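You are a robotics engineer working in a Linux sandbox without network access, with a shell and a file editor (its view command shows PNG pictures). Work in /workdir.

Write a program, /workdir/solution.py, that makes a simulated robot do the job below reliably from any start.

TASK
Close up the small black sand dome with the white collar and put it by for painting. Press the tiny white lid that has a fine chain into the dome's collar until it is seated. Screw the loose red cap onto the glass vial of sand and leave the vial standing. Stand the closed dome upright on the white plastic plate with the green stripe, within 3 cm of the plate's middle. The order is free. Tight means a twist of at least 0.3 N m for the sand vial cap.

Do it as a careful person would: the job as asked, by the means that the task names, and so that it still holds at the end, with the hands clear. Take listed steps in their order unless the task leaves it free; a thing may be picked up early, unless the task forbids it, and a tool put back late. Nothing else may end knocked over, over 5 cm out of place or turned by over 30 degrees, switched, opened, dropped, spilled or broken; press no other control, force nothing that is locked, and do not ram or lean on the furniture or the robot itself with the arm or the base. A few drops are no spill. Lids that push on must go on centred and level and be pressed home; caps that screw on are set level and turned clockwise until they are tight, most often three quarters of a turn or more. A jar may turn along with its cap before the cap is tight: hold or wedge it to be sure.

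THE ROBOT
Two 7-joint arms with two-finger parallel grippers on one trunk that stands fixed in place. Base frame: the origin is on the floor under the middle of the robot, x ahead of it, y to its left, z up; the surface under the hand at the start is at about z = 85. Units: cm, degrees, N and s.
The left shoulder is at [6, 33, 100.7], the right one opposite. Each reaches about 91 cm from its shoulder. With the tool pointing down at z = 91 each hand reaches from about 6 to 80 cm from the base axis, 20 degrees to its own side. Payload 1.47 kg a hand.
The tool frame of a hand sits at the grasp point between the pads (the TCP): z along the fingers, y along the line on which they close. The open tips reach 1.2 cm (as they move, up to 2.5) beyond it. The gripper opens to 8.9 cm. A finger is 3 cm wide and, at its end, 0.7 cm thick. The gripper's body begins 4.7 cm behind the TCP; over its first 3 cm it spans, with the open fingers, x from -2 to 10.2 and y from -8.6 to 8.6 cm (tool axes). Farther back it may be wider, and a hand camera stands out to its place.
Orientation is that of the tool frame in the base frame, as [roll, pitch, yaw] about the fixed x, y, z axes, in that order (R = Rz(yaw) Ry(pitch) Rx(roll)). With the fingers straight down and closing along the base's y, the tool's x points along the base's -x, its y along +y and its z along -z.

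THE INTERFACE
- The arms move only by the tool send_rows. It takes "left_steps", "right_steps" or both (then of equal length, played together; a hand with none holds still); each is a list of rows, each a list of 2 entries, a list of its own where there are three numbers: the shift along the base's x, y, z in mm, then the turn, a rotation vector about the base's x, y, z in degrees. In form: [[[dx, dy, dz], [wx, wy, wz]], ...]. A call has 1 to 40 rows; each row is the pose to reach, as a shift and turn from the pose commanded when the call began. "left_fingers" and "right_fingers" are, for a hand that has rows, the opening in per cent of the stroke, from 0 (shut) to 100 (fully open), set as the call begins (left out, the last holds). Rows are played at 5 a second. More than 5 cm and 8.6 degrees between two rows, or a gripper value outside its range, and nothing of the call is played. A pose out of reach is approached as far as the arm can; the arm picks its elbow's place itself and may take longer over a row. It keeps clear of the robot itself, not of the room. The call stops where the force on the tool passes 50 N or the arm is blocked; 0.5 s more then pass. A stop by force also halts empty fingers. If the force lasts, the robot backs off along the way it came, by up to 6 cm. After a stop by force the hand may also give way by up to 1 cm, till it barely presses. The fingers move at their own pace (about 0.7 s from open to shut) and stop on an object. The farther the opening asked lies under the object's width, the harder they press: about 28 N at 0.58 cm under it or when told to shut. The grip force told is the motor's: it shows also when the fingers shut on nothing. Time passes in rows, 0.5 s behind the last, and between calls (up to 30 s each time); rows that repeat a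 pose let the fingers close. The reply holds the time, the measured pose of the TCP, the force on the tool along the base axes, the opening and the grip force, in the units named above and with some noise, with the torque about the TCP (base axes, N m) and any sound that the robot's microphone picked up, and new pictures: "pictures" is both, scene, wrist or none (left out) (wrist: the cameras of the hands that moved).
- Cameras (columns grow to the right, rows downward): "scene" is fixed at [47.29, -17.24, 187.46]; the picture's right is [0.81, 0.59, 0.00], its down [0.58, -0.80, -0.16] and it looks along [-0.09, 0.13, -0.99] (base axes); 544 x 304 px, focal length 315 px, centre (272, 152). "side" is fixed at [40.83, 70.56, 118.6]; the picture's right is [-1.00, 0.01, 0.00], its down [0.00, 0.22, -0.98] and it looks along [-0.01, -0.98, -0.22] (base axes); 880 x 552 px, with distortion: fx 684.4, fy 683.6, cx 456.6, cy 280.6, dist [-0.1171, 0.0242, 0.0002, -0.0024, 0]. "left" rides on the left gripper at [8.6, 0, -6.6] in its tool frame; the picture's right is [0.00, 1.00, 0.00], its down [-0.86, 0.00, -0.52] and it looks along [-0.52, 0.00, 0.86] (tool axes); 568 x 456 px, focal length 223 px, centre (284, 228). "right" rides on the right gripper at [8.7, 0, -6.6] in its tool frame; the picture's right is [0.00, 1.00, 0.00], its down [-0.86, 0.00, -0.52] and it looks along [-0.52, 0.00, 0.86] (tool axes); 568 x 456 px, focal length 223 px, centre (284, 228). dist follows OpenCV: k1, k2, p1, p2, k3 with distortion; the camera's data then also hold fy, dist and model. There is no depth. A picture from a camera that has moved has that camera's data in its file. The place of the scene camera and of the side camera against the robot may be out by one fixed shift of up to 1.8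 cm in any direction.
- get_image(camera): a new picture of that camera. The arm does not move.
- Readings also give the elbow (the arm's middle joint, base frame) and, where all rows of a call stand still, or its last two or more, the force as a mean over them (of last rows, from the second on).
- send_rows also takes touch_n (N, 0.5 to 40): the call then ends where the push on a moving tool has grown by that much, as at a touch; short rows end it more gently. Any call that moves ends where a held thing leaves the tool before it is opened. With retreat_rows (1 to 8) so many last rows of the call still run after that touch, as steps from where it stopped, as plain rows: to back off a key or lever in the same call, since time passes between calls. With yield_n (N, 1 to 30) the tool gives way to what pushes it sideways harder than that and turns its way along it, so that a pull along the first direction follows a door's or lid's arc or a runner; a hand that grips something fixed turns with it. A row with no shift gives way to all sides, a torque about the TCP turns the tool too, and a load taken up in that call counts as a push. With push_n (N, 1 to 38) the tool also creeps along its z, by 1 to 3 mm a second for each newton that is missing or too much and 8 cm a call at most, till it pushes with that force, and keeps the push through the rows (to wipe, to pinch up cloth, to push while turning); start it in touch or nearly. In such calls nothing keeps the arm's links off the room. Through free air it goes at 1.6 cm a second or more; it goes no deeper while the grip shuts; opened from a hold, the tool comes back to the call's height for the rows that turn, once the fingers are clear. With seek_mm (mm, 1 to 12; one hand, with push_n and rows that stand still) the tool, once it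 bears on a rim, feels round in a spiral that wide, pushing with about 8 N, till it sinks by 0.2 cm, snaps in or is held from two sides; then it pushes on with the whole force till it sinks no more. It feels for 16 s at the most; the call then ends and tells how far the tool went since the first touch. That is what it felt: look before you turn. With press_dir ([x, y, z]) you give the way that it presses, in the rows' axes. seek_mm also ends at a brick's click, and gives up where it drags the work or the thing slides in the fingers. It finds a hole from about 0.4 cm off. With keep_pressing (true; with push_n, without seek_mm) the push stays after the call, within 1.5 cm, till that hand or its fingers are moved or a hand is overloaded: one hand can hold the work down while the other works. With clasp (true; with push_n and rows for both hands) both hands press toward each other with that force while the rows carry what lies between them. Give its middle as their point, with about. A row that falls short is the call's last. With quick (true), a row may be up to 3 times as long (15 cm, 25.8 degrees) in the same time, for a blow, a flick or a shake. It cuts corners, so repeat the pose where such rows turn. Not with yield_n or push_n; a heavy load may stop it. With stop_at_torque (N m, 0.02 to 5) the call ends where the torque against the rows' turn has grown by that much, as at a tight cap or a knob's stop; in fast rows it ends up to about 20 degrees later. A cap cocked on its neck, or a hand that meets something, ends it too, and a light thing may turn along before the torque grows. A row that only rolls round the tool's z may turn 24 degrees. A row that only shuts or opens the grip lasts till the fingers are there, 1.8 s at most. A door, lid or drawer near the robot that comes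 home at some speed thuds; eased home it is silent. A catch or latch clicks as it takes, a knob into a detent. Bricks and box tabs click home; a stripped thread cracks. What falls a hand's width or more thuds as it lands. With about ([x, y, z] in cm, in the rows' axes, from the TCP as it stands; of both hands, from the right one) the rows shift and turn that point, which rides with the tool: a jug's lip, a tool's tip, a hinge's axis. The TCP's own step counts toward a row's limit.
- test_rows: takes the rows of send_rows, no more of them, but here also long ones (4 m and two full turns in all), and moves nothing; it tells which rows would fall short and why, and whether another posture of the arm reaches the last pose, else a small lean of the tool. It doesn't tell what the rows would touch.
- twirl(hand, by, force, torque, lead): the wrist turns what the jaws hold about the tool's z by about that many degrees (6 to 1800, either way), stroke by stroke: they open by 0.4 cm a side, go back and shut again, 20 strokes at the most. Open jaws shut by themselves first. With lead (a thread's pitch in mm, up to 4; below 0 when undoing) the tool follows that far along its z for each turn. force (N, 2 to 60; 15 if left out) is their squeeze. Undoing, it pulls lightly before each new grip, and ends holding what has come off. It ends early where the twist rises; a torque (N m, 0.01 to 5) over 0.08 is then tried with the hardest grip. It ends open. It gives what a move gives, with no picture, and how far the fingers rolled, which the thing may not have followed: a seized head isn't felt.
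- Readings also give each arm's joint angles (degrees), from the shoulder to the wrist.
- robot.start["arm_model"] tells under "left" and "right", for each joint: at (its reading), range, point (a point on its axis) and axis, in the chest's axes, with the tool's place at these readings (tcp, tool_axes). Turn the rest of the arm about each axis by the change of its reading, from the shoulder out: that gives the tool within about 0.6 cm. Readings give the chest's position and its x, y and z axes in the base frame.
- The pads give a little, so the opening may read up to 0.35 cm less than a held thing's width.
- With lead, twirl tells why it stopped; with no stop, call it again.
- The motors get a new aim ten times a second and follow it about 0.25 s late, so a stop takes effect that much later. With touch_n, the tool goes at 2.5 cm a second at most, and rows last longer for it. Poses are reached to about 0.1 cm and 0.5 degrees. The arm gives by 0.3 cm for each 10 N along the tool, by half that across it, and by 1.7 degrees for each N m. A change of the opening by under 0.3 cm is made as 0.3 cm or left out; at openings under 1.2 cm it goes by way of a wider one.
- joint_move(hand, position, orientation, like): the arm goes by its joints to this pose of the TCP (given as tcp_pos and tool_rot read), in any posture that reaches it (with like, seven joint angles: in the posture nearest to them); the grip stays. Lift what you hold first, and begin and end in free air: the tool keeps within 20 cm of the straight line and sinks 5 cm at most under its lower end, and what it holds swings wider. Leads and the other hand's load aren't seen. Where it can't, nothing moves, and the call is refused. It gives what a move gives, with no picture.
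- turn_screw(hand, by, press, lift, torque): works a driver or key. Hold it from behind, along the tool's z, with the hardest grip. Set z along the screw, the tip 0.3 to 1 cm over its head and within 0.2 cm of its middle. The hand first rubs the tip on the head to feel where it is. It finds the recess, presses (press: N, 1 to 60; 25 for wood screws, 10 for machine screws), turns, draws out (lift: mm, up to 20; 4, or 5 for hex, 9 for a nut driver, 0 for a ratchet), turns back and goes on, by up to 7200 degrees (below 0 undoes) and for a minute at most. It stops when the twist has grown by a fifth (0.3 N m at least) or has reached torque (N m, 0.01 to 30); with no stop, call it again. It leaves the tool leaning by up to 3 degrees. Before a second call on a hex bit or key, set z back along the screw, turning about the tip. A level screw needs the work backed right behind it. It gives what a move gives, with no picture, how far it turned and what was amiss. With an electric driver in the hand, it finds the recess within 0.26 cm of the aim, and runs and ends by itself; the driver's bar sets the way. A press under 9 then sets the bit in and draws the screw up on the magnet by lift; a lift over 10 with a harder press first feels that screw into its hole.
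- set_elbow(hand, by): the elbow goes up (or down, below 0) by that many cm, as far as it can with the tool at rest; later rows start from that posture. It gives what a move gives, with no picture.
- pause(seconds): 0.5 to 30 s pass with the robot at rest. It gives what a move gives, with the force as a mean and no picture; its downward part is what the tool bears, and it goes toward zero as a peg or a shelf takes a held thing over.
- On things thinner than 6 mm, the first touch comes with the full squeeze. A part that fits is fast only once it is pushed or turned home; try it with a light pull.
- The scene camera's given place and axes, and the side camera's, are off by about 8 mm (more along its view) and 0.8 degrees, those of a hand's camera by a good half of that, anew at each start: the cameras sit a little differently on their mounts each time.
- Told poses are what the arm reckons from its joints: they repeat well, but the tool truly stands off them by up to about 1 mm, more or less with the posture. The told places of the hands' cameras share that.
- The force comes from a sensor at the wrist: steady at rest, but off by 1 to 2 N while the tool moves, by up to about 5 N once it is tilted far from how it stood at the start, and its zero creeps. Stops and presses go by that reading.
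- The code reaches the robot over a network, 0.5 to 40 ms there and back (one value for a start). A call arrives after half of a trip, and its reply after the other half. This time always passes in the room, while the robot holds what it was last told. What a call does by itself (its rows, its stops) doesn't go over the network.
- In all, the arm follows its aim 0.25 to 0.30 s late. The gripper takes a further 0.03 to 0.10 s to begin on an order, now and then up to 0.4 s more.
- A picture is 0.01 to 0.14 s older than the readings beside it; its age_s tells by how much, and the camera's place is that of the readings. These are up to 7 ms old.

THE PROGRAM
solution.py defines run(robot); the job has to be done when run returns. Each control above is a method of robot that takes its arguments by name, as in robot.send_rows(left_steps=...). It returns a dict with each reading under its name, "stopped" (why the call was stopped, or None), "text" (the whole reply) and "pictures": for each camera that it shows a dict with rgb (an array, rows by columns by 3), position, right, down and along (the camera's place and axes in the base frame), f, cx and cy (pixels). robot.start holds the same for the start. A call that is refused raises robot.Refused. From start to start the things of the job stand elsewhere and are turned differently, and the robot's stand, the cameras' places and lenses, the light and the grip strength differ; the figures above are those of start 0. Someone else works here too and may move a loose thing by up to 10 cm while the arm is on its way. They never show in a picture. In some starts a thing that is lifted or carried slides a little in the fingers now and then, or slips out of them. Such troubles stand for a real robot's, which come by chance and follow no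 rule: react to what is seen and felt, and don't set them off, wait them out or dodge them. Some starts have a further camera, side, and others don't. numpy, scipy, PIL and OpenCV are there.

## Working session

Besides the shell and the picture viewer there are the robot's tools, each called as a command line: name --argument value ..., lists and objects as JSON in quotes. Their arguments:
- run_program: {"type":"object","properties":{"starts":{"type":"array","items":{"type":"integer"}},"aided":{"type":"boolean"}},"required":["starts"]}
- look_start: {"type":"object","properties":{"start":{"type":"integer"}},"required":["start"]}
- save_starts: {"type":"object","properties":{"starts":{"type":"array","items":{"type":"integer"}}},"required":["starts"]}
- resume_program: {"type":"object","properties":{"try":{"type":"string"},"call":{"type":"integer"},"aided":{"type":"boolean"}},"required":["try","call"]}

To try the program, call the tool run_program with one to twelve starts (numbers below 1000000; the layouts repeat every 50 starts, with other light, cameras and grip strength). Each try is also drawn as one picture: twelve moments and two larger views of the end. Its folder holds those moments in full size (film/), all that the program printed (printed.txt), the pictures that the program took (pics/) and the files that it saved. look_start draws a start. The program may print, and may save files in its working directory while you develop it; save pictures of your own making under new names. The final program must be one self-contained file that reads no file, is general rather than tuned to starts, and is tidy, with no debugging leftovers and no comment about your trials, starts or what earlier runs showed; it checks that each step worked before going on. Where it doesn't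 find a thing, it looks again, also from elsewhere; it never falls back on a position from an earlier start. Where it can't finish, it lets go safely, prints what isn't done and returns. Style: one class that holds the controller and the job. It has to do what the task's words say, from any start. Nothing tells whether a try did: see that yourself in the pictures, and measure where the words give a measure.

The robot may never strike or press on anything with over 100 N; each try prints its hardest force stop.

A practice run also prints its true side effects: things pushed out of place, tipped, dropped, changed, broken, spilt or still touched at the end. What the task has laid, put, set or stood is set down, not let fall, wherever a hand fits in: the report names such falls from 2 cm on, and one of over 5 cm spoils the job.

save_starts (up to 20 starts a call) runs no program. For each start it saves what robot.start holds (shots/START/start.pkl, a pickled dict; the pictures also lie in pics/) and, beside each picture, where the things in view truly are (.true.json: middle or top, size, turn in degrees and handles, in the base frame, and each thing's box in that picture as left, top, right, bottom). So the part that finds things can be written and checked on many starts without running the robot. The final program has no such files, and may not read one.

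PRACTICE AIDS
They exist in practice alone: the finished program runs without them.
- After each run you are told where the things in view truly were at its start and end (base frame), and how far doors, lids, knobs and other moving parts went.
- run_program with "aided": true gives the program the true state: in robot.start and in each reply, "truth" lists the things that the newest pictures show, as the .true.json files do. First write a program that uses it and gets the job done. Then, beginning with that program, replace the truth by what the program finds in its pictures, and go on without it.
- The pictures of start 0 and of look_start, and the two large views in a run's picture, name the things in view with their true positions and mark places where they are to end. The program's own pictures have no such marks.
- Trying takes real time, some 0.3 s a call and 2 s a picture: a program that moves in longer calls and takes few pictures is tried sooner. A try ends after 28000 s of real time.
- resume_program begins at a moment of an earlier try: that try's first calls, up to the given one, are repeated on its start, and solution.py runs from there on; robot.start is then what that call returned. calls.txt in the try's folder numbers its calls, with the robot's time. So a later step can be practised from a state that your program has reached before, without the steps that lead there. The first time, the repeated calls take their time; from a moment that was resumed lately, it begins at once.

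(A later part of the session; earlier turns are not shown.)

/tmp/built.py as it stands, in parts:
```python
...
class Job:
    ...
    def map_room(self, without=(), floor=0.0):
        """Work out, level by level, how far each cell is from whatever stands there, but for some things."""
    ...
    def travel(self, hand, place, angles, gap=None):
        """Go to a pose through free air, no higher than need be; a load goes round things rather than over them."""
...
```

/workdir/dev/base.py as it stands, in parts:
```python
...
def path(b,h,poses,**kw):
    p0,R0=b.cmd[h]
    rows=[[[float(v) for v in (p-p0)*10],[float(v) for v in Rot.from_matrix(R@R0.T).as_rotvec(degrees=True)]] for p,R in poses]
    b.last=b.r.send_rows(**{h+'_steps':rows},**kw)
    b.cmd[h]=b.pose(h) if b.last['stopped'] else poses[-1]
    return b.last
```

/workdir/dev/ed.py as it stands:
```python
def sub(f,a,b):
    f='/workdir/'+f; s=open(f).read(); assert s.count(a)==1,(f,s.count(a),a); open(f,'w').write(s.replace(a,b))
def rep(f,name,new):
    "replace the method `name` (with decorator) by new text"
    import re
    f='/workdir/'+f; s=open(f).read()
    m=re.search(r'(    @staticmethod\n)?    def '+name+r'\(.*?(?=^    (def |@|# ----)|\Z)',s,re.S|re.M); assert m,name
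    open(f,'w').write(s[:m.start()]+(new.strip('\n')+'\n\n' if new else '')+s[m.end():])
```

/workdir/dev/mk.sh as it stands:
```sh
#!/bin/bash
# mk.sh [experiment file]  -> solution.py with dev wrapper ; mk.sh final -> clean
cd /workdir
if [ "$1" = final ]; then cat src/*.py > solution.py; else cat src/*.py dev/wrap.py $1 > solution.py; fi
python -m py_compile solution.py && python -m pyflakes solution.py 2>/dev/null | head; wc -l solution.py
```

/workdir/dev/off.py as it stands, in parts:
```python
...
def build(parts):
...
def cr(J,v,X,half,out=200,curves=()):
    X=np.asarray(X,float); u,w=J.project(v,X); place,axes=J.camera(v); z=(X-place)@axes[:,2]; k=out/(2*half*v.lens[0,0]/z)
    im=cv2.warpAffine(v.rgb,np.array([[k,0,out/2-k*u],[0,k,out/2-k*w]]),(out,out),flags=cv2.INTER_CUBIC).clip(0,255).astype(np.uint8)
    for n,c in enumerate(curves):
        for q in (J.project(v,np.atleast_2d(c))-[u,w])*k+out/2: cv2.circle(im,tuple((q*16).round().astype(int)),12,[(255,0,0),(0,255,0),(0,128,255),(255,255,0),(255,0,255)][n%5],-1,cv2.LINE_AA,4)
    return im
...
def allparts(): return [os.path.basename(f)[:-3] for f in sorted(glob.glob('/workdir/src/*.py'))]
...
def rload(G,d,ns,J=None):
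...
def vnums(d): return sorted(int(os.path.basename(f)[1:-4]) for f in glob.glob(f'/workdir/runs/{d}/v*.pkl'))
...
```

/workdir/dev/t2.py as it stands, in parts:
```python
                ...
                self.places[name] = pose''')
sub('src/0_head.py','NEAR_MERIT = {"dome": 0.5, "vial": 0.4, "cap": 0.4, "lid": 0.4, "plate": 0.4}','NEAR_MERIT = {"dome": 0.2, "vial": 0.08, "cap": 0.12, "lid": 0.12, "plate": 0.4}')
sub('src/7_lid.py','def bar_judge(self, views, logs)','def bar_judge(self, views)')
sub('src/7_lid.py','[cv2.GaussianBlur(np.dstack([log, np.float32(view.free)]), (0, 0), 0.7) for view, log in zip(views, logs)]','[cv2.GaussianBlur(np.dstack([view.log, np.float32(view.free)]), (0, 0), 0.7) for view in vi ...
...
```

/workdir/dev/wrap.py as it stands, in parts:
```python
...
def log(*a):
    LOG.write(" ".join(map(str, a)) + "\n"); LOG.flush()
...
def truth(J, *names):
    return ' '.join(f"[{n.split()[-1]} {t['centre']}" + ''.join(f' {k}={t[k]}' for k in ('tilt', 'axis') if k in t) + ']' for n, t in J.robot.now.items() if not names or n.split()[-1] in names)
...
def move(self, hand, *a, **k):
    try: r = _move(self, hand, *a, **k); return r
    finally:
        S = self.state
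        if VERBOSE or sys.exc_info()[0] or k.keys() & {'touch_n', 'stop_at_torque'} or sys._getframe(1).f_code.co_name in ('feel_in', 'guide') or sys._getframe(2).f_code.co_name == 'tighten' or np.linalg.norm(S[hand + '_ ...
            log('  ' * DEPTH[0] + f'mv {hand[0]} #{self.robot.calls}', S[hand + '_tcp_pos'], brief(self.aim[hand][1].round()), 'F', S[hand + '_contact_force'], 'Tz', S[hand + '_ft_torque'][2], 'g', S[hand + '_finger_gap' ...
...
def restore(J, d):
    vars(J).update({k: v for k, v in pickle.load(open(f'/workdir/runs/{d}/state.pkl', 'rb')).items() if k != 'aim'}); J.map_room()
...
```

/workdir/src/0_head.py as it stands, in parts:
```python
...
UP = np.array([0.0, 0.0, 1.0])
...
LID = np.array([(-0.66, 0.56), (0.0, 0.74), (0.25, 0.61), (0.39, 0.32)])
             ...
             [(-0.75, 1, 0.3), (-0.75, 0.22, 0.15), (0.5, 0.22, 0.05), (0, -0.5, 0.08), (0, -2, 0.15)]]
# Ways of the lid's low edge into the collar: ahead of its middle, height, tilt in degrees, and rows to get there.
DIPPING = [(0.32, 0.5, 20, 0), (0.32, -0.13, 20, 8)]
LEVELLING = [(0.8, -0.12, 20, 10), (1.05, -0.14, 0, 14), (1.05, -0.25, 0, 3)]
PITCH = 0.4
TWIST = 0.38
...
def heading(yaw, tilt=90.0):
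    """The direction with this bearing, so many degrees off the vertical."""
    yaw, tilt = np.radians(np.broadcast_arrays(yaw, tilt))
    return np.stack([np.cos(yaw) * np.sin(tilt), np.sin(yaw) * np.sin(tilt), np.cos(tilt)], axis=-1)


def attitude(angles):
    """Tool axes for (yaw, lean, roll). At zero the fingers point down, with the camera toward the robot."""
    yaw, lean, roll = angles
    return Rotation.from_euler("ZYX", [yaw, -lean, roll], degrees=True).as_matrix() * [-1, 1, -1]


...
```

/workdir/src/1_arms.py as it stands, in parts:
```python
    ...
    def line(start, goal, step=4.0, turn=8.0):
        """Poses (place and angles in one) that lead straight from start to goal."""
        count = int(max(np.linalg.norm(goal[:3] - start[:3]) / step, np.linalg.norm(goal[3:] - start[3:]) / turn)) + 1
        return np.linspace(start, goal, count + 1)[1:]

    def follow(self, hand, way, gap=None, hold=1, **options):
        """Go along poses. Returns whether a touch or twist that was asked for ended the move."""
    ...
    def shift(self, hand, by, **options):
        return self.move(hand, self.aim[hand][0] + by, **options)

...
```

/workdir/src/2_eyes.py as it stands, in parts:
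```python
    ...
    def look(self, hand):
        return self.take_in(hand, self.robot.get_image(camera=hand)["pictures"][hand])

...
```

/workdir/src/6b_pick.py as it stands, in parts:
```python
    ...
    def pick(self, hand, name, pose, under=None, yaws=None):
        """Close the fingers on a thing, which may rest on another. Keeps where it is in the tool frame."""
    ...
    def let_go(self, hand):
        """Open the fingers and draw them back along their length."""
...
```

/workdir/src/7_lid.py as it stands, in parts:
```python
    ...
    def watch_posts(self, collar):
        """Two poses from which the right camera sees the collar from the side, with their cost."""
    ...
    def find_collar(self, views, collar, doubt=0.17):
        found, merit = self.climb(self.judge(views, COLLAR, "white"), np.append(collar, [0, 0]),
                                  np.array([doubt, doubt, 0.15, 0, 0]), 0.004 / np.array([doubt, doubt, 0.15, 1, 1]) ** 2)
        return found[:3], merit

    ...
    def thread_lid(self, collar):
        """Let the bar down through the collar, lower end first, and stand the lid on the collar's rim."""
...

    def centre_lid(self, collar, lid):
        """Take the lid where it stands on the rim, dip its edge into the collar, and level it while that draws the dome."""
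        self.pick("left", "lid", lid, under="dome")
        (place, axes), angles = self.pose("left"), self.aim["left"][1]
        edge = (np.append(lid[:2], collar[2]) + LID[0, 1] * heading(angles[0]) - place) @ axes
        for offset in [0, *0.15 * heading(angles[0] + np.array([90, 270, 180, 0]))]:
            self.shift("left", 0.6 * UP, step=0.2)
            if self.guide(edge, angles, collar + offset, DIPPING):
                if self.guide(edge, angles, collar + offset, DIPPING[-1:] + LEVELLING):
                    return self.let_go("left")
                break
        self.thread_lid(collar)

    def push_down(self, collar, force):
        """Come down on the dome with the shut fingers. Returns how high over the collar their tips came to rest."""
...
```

```bash
cd /workdir; cat > dev/e27.py <<'EOF'

def main(J):
    restore(J,'054_start111'); J.places={}; J.map_room()
    collar=np.array([40.04,-3.19,89.38]); lid=np.array([39.84,-2.76,90.04,108.6,0]); J.places['dome']=np.append(collar,[0,0])
    J.pick("left", "lid", lid, under="dome")
    (place, axes), angles = J.pose("left"), J.aim["left"][1]
    edge = (np.append(lid[:2], collar[2]) + LID[0, 1] * heading(angles[0]) - place) @ axes * [1,0,1]
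    log('SEE edge', edge)
    def pose(along, side, height, tilt):
        leaning = angles - [0, tilt, 0]
        return np.append(collar + along * heading(angles[0]) + side * heading(angles[0]+90) + height * UP - attitude(leaning) @ edge, leaning)
    J.shift("left", 0.6 * UP, step=0.2)
    for tilt, along in ((20,0.32),(20,0.2),(30,0.25)):
      for side in (0,-0.07,0.07,-0.14,0.14,-0.21,0.21):
        J.follow('left', J.line(np.concatenate(J.aim['left']), pose(along,side,0.3,tilt), 0.2, 3), hold=3)
        out=[]
        for h in (0.1,0.04,-0.02,-0.08,-0.14,-0.2,-0.26):
            g=pose(along,side,h,tilt); J.follow('left', g[None], hold=3)
            e=J.pose('left')[0]-g[:3]; f=J.state['left_contact_force'][2]
            out.append(f'{h}:{e[2]:.2f}/{f}')
            if h==0.1: e0=e@heading(angles[0]+np.array([0,90])).T
            if e[2]>0.045 and f>0.8: break
        J.follow('left', J.line(np.concatenate(J.aim['left']), pose(along,side,0.3,tilt), 0.2, 3), hold=2)
        v=J.look('left'); c,m=J.find_collar([v],collar)
        log('SEE',tilt,along,side,'err',e0,' '.join(out),(c-collar),round(m,2),truth(J,'dome'))
EOF
dev/mk.sh dev/e27.py
```

```text
1427 solution.py
```

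resume_program --try "054_start111" --call 96 --aided true

```text
start 111: the program ran to its end; ended at 455 s after 140 calls; force stops 0; side effects: sand dome/cap is still touched; picture: runs/056_start111/film.png
truly, at the start (base frame, cm): sand dome middle [39.6, -3.4, 87.2], turned 10.0 degrees; sand vial middle [47.6, -8.1, 88.3], turned -149.0 degrees; styrene plate middle [36.7, -29.1, 85.2], turned 84.0 degrees; sand vial cap middle [51.0, -23.0, 85.5], turned -90.0 degrees; brass wire offcut middle [56.0, -3.5, 85.2], turned -88.0 degrees; fine paint brush middle [59.9, -27.3, 85.3], turned 82.0 degrees; pin vice middle [56.7, -15.3, 85.4], turned 84.0 degrees; ruled memo pad middle [64.7, 13.5, 85.2], turned -128.0 degrees; needle file middle [56.7, 33.5, 85.1], turned -86.0 degrees; red marking pen middle [63.7, 22.6, 85.3], turned 136.0 degrees; steam dome middle [69.4, 10.6, 89.4], turned -124.0 degrees; soft dusting brush middle [64.5, -29.0, 85.5], turned 96.0 degrees; sanding block middle [61.0, -45.0, 86.5], turned -82.0 degrees; chained dome lid middle [68.6, 16.3, 86.0], turned 19.0 degrees; glue cap middle [72.2, 18.7, 92.0], turned -78.0 degrees; small parts bag middle [67.4, 21.4, 85.2]
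truly, at the end (base frame, cm): sand dome middle [39.7, -3.0, 87.2], turned 5.0 degrees; sand vial middle [47.6, -8.1, 88.3], turned -149.0 degrees; styrene plate middle [36.7, -29.1, 85.2], turned 84.0 degrees; chained dome lid middle [39.8, -3.3, 90.4], turned -128.0 degrees; brass wire offcut middle [56.0, -3.5, 85.2], turned -88.0 degrees; pin vice middle [56.7, -15.3, 85.4], turned 84.0 degrees; sand vial cap middle [51.0, -23.0, 85.5], turned -90.0 degrees; ruled memo pad middle [64.7, 13.5, 85.2], turned -128.0 degrees; steam dome middle [69.4, 10.6, 89.4], turned -124.0 degrees; fine paint brush middle [59.9, -27.3, 85.3], turned 82.0 degrees; engine black jar lid middle [70.0, -18.0, 88.8], turned -90.0 degrees; engine black paint jar middle [70.0, -18.0, 87.0], turned -90.0 degrees; red marking pen middle [63.7, 22.6, 85.3], turned 136.0 degrees; soft dusting brush middle [64.5, -29.0, 85.5], turned 96.0 degrees; small parts bag middle [67.4, 21.4, 85.2]; glue cap middle [72.2, 18.7, 92.0], turned -78.0 degrees
truly, parts that move: parts box lid turns from 0 (shut) to 105 (open) degrees: -0 at the start, -0 to -0 on the way, -0 at the end; smokebox door turns from 0 (shut) to 100 (open) degrees: 0 at the start, 0 to 0 on the way, 0 at the end; leading wheels turns from 0 (shut) to 360 (open) degrees: -0 at the start, -0 to -0 on the way, -0 at the end
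```

```bash
cd /workdir; grep "SEE\|Error\|Setback" runs/056_start111/log.txt | sed 's/  */ /g' | cut -c1-220
```

```text
SEE edge [-0.54 -0. 2.84]
SEE 20 0.32 0 err [-0.01 0.02] 0.1:0.04/-0.9 0.04:-0.02/-0.7 -0.02:0.05/-0.8 -0.08:0.01/-0.7 -0.14:0.08/-0.8 -0.2:0.07/0.2 -0.26:0.13/1.8 [-0.1 0.01 0.04] 0.08 [dome [40.0, -3.1, 87.2] tilt=0]
SEE 20 0.32 -0.07 err [0.03 0.03] 0.1:0.10/-0.8 0.04:0.05/-0.9 -0.02:0.00/-0.7 -0.08:0.06/-0.6 -0.14:0.00/-0.8 -0.2:0.06/-0.8 -0.26:0.06/-0.2 [-0.13 0.01 -0.1 ] 0.09 [dome [40.0, -3.1, 87.2] tilt=0]
SEE 20 0.32 0.07 err [0.04 0. ] 0.1:0.00/-0.9 0.04:0.06/-0.7 -0.02:0.10/1.2 [-0.12 0.1 0.04] 0.07 [dome [40.0, -3.1, 87.2] tilt=0]
SEE 20 0.32 -0.14 err [0.01 0.05] 0.1:0.05/-0.8 0.04:0.02/-0.9 -0.02:0.08/-0.9 -0.08:0.04/-0.8 -0.14:0.03/-0.6 -0.2:0.09/-0.7 -0.26:0.15/1.9 [-0.14 0.06 -0.01] 0.08 [dome [40.0, -3.1, 87.2] tilt=0]
SEE 20 0.32 0.14 err [-0.02 0.01] 0.1:0.08/0.9 [-0.19 0.09 0.01] 0.07 [dome [39.9, -3.1, 87.2] tilt=0]
SEE 20 0.32 -0.21 err [0.02 0.06] 0.1:0.07/-0.8 0.04:0.02/-0.7 -0.02:0.09/-0.7 -0.08:0.05/-0.5 -0.14:0.05/0.3 -0.2:0.11/0.5 -0.26:0.17/1.9 [-0.17 0.05 -0. ] 0.08 [dome [39.9, -3.1, 87.2] tilt=0]
SEE 20 0.32 0.21 err [-0.02 0. ] 0.1:0.08/0.9 [-0.21 0.12 0.04] 0.07 [dome [39.9, -3.0, 87.2] tilt=0]
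SEE 20 0.2 0 err [-0.03 0. ] 0.1:0.07/0.6 0.04:0.11/1.7 [-0.26 0.09 -0.1 ] 0.07 [dome [39.9, -3.0, 87.2] tilt=0]
SEE 20 0.2 -0.07 err [0. 0.05] 0.1:0.08/0.1 0.04:0.11/1.5 [-0.28 0.12 -0.12] 0.06 [dome [39.9, -3.0, 87.2] tilt=0]
SEE 20 0.2 0.07 err [0.04 0.06] 0.1:0.07/1.0 [-0.2 0.15 -0.07] 0.06 [dome [39.9, -3.0, 87.2] tilt=0]
SEE 20 0.2 -0.14 err [-0.04 0.01] 0.1:0.08/1.1 [-0.24 0.15 -0.09] 0.07 [dome [39.9, -3.0, 87.2] tilt=0]
SEE 20 0.2 0.14 err [-0.01 -0. ] 0.1:0.07/0.9 [-0.24 0.16 -0.06] 0.06 [dome [39.9, -3.0, 87.2] tilt=0]
SEE 20 0.2 -0.21 err [ 0.02 -0. ] 0.1:0.07/-0.6 0.04:0.01/-0.6 -0.02:0.07/-0.7 -0.08:0.05/-0.6 -0.14:0.08/1.2 [-0.2 0.07 -0.04] 0.09 [dome [39.9, -3.1, 87.2] tilt=0]
SEE 20 0.2 0.21 err [0.06 0.03] 0.1:0.07/0.9 [-0.2 0.11 -0.05] 0.07 [dome [39.9, -3.1, 87.2] tilt=0]
SEE 30 0.25 0 err [ 0. -0.02] 0.1:0.04/-0.7 0.04:0.07/-0.5 -0.02:0.09/0.9 [-0.3 0.1 -0.07] 0.02 [dome [39.8, -3.0, 87.2] tilt=0]
SEE 30 0.25 -0.07 err [0.02 0.03] 0.1:0.05/-0.4 0.04:0.06/0.5 -0.02:0.11/0.7 -0.08:0.14/1.7 [-0.31 0.1 -0.05] 0.03 [dome [39.8, -3.0, 87.2] tilt=0]
SEE 30 0.25 0.07 err [ 0.02 -0.03] 0.1:0.11/-0.8 0.04:0.07/-0.2 -0.02:0.09/1.0 [-0.27 0.19 -0.09] 0.0 [dome [39.8, -3.0, 87.2] tilt=0]
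SEE 30 0.25 -0.14 err [-0. -0.] 0.1:0.02/-0.3 0.04:0.07/-0.5 -0.02:0.09/0.6 -0.08:0.12/1.0 [-0.36 0.12 -0.06] 0.03 [dome [39.7, -3.0, 87.2] tilt=0]
SEE 30 0.25 0.14 err [ 0.01 -0.01] 0.1:0.01/-0.7 0.04:0.07/-0.6 -0.02:0.06/-0.4 -0.08:0.10/1.4 [-0.33 0.14 -0.04] -0.0 [dome [39.7, -3.0, 87.2] tilt=0]
SEE 30 0.25 -0.21 err [0.01 0.05] 0.1:0.06/-0.8 0.04:0.04/-0.6 -0.02:0.10/-0.6 -0.08:0.12/1.4 [-0.23 0.16 -0.1 ] 0.05 [dome [39.7, -3.0, 87.2] tilt=0]
SEE 30 0.25 0.21 err [ 0.03 -0.03] 0.1:0.02/-0.7 0.04:0.09/-0.6 -0.02:0.03/-0.5 -0.08:0.08/1.4 [-0.27 0.18 -0.15] 0.03 [dome [39.7, -3.0, 87.2] tilt=0]
```

```bash
cd /workdir; cat > dev/e27.py <<'EOF'

def main(J):
    restore(J,'054_start111'); J.places={}; J.map_room()
    collar=np.array([40.04,-3.19,89.38]); lid=np.array([39.84,-2.76,90.04,108.6,0]); J.places['dome']=np.append(collar,[0,0])
    J.pick("left", "lid", lid, under="dome")
    (place, axes), angles = J.pose("left"), J.aim["left"][1]
    edge = (np.append(lid[:2], collar[2]) + LID[0, 1] * heading(angles[0]) - place) @ axes * [1,0,1]
    log('SEE edge', edge)
    def pose(along, side, height, tilt):
        leaning = angles - [0, tilt, 0]
        return np.append(collar + along * heading(angles[0]) + side * heading(angles[0]+90) + height * UP - attitude(leaning) @ edge, leaning)
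    J.shift("left", 0.6 * UP, step=0.2)
    posts,_=J.watch_posts(collar); J.travel('right',*posts[0],0)
    for tilt in (20,12):
      for along in (0.3,0.2,0.4,0.1,0.5,0.0):
        out=[]
        for side in (-0.3,-0.2,-0.1,0,0.1,0.2):
            J.follow('left', J.line(np.concatenate(J.aim['left']), pose(along,side,0.35,tilt), 0.2, 3), hold=3); f0=J.state['left_contact_force'][2]
            for h in (0.2,0.14,0.08,0.02,-0.04,-0.1,-0.16):
                g=pose(along,side,h,tilt); J.follow('left', g[None], hold=3)
                e=J.pose('left')[0]-g[:3]; f=J.state['left_contact_force'][2]-f0
                if f>0.45: break
            e0=e@heading(angles[0]+np.array([0,90])).T
            out.append(f'({along+e0[0]:.2f},{side+e0[1]:.2f}) {h+e[2]:.2f}{"*" if f>0.45 else " "}')
            if side==0 and along==0.3: J.look('right')
            J.follow('left', J.line(np.concatenate(J.aim['left']), pose(along,side,0.35,tilt), 0.2, 3), hold=0)
        v=J.look('right'); c,m=J.find_collar([v],collar)
        log('SEE',tilt,' | '.join(out),(c-collar),round(m,2),truth(J,'dome'))
EOF
dev/mk.sh dev/e27.py
```

```text
1430 solution.py
```

resume_program --try "054_start111" --call 96 --aided true

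```text
start 111: the program ran to its end; ended at 928 s after 500 calls; force stops 0; side effects: sand dome/cap is still touched; picture: runs/057_start111/film.png
truly, at the start (base frame, cm): sand dome middle [39.6, -3.4, 87.2], turned 10.0 degrees; sand vial middle [47.6, -8.1, 88.3], turned -149.0 degrees; styrene plate middle [36.7, -29.1, 85.2], turned 84.0 degrees; sand vial cap middle [51.0, -23.0, 85.5], turned -90.0 degrees; brass wire offcut middle [56.0, -3.5, 85.2], turned -88.0 degrees; fine paint brush middle [59.9, -27.3, 85.3], turned 82.0 degrees; pin vice middle [56.7, -15.3, 85.4], turned 84.0 degrees; ruled memo pad middle [64.7, 13.5, 85.2], turned -128.0 degrees; needle file middle [56.7, 33.5, 85.1], turned -86.0 degrees; red marking pen middle [63.7, 22.6, 85.3], turned 136.0 degrees; steam dome middle [69.4, 10.6, 89.4], turned -124.0 degrees; soft dusting brush middle [64.5, -29.0, 85.5], turned 96.0 degrees; sanding block middle [61.0, -45.0, 86.5], turned -82.0 degrees; chained dome lid middle [68.6, 16.3, 86.0], turned 19.0 degrees; glue cap middle [72.2, 18.7, 92.0], turned -78.0 degrees; small parts bag middle [67.4, 21.4, 85.2]
truly, at the end (base frame, cm): sand dome middle [39.1, -2.6, 87.2], turned 4.0 degrees; sand vial middle [47.6, -8.1, 88.3], turned -149.0 degrees; styrene plate middle [36.7, -29.1, 85.2], turned 84.0 degrees; chained dome lid middle [40.2, -3.7, 90.2], turned -127.0 degrees; brass wire offcut middle [56.0, -3.5, 85.2], turned -88.0 degrees; pin vice middle [56.7, -15.3, 85.4], turned 84.0 degrees; sand vial cap middle [51.0, -23.0, 85.5], turned -90.0 degrees; ruled memo pad middle [64.7, 13.5, 85.2], turned -128.0 degrees; steam dome middle [69.4, 10.6, 89.4], turned -124.0 degrees; fine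 paint brush middle [59.9, -27.3, 85.3], turned 82.0 degrees; engine black jar lid middle [70.0, -18.0, 88.8], turned -90.0 degrees; engine black paint jar middle [70.0, -18.0, 87.0], turned -90.0 degrees; red marking pen middle [63.7, 22.6, 85.3], turned 136.0 degrees; soft dusting brush middle [64.5, -29.0, 85.5], turned 96.0 degrees; small parts bag middle [67.4, 21.4, 85.2]; glue cap middle [72.2, 18.7, 92.0], turned -78.0 degrees
```

```bash
cd /workdir; grep "SEE\|Error\|Setback" runs/057_start111/log.txt | sed 's/  */ /g' | cut -c1-260; cd dev; cat > t.py <<'EOF'
from off import *
G=build(allparts()); d='057_start111'; ns=vnums(d); J,V=rload(G,d,ns)
ims=[cr(J,v,[40.04,-3.19,89.8],1.8,400) for v in V[:3]]
cv2.imwrite('/tmp/a.png',np.hstack(ims)[...,::-1])
EOF
python t.py
```

```text
SEE edge [-0.53 -0. 2.88]
SEE 20 (0.36,-0.28) -0.09 | (0.31,-0.23) -0.13 | (0.32,-0.08) -0.11 | (0.34,0.05) 0.04* | (0.30,0.08) 0.06* | (0.36,0.22) 0.21* [-0.1 0.13 -0.06] 0.25 [dome [40.0, -3.1, 87.2] tilt=0]
SEE 20 (0.22,-0.29) -0.07* | (0.21,-0.24) -0.11 | (0.22,-0.11) 0.05* | (0.26,0.03) 0.07* | (0.20,0.15) 0.21* | (0.21,0.16) 0.21* [-0.12 0.1 -0.04] 0.21 [dome [39.9, -3.1, 87.2] tilt=0]
SEE 20 (0.42,-0.30) -0.07* | (0.39,-0.24) -0.10 | (0.38,-0.08) -0.12 | (0.47,0.02) -0.09 | (0.39,0.09) 0.04* | (0.41,0.21) 0.13* [-0.2 0.23 -0.08] 0.23 [dome [39.9, -3.0, 87.2] tilt=0]
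SEE 20 (0.11,-0.31) 0.25* | (0.12,-0.19) 0.22* | (0.07,-0.11) 0.21* | (0.08,0.01) 0.23* | (0.17,0.12) 0.24* | (0.11,0.17) 0.20* [-0.24 0.17 -0.02] 0.09 [dome [39.8, -3.0, 87.2] tilt=0]
SEE 20 (0.50,-0.29) -0.05 | (0.51,-0.28) -0.08* | (0.50,-0.11) -0.11 | (0.51,-0.03) -0.10 | (0.49,0.12) 0.06* | (0.46,0.17) 0.17* [-0.19 0.25 -0.1 ] 0.25 [dome [39.8, -3.0, 87.2] tilt=0]
SEE 20 (0.03,-0.33) 0.20* | (-0.01,-0.27) 0.21* | (-0.03,-0.13) 0.14* | (-0.00,0.03) 0.02* | (-0.01,0.08) 0.05* | (0.01,0.21) 0.07* [-0.29 0.14 0.13] -0.09 [dome [39.7, -2.8, 87.2] tilt=0]
SEE 12 (0.25,-0.32) 0.26* | (0.30,-0.24) 0.28* | (0.29,-0.11) 0.30* | (0.26,0.03) 0.23* | (0.23,0.06) 0.26* | (0.25,0.20) 0.26* [-0.24 0.06 0.13] -0.12 [dome [39.6, -2.8, 87.2] tilt=0]
SEE 12 (0.16,-0.29) 0.09* | (0.14,-0.29) 0.05* | (0.16,-0.15) 0.05* | (0.17,-0.07) 0.09* | (0.16,0.05) 0.07* | (0.18,0.10) 0.04* [-0.1 0.11 0.12] -0.14 [dome [39.4, -2.5, 87.2] tilt=0]
SEE 12 (0.38,-0.33) 0.23* | (0.36,-0.20) 0.06* | (0.30,-0.15) 0.04* | (0.35,-0.03) 0.06* | (0.29,0.06) 0.03* | (0.34,0.19) 0.06* [ 0.01 -0.12 -0.11] -0.14 [dome [39.2, -2.4, 87.2] tilt=0]
SEE 12 (0.07,-0.34) -0.07* | (0.09,-0.27) -0.04* | (0.01,-0.18) -0.09* | (0.01,-0.06) -0.09* | (0.03,0.04) -0.09* | (0.09,0.17) -0.09* [0.04 0.01 0.02] -0.14 [dome [39.1, -2.5, 87.2] tilt=1]
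SEE 12 (0.41,-0.35) 0.00* | (0.45,-0.18) -0.06* | (0.46,-0.07) -0.06* | (0.43,0.00) -0.08* | (0.44,0.08) -0.05* | (0.44,0.24) -0.05* [-0.06 0.06 0.04] -0.13 [dome [38.8, -2.2, 87.2] tilt=0]
SEE 12 (-0.04,-0.33) -0.10* | (-0.07,-0.25) -0.09* | (-0.04,-0.11) -0.03* | (-0.07,0.00) -0.09* | (-0.04,0.11) -0.04* | (-0.06,0.18) -0.03* [-0.04 -0.04 -0.05] -0.14 [dome [39.1, -2.6, 87.2] tilt=0]
```

View /tmp/a.png

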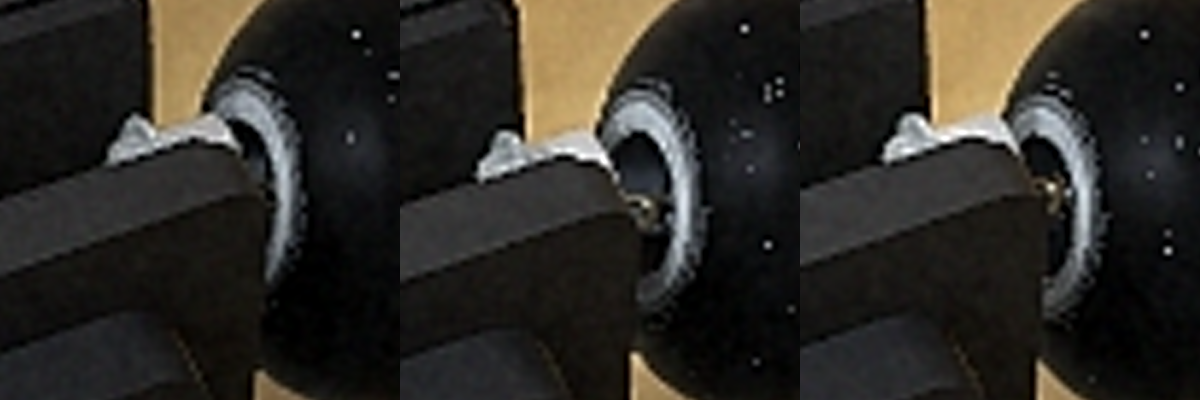

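```bash
cd /workdir; cp -r src dev/src_bak4; cd dev; cat > t.py <<'EOF'
from ed import *
sub('src/0_head.py','''# Ways of the lid's low edge into the collar: ahead of its middle, height, tilt in degrees, and rows to get there.
DIPPING = [(0.32, 0.5, 20, 0), (0.32, -0.13, 20, 8)]
LEVELLING = [(0.8, -0.12, 20, 10), (1.05, -0.14, 0, 14), (1.05, -0.25, 0, 3)]
''','''# The way of the lid's low edge into the collar: ahead of its middle, height, and tilt in degrees.
DIPPING = [(0.42, 0.5, 20), (0.42, 0.15, 20), (0.42, 0.05, 20), (0.42, -0.05, 20), (0.42, -0.14, 20)]
LEVELLING = [(0.6, -0.14, 20), (0.8, -0.13, 20), (0.93, -0.13, 10), (1.05, -0.14, 0), (1.05, -0.25, 0)]
''')
rep('src/7_lid.py','guide','''
    def guide(self, edge, angles, origin, path, most):
        """Lead the lid's edge, a point in the tool frame, along a path. Gives up where the push has grown by so much."""
        pushes = []
        for along, height, tilt in path:
            leaning = angles - [0, tilt, 0]
            place = origin + along * heading(angles[0]) + height * UP - attitude(leaning) @ edge
            self.move("left", place, leaning, step=0.06, turn=1.5, hold=3)
            pushes.append(self.state["left_contact_force"][2])
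            if pushes[-1] > pushes[0] + most:
                return False
        return True
''')
rep('src/7_lid.py','centre_lid','''
    def centre_lid(self, collar, lid):
        """Take the lid where it stands on the rim, dip its edge into the collar, and level it while that draws the dome."""
        self.pick("left", "lid", lid, under="dome")
        (place, axes), angles = self.pose("left"), self.aim["left"][1]
        edge = (np.append(lid[:2], collar[2]) + LID[0, 1] * heading(angles[0]) - place) @ axes * [1, 0, 1]
        for offset in [0, *0.13 * heading(angles[0] + np.array([300, 60, 180, 250, 110, 0]))]:
            self.shift("left", 0.6 * UP, step=0.2)
            if self.guide(edge, angles, collar + offset, DIPPING, 0.9):
                if self.guide(edge, angles, collar + offset, LEVELLING, 4):
                    return self.let_go("left")
                break
        self.thread_lid(collar)
''')
EOF
python t.py; cd ..; sed -i "s/sys._getframe(1).f_code.co_name in ('feel_in', 'guide')/sys._getframe(1).f_code.co_name in ('feel_in',) or sys._getframe(2).f_code.co_name == 'guide'/" dev/wrap.py; dev/mk.sh; cat dev/ov.sh
```

```text
1404 solution.py
#!/bin/bash
for d in /workdir/runs/$1_start*; do echo "== $(basename $d): $(grep "PRINT\|^>[cp]\|HEARD\|>make_way\|^RSS\|<tug\|>lay(\|>centre_lid\|>press_lid\|>stand_lid" $d/log.txt | sed 's/^ *//; s/>close_dome() /D/; s/>cap_vial() /V/; s/>put_dome_by() /P/; s/ t=[0-9]*//; s/<tug = \(.\).*/tug\1/; s/PRINT //; s/>\(centre\|press\|stand\)_lid.*/\1/; s/>make_way.*#/way#/; s/the held thing left the tool/LEFT/; s/Setback: /!/; s/; the commanded.*//; s/>lay(.*#/lay#/; s/stopped in row [0-9]* //' | tr '\n' ' ')"; done
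```

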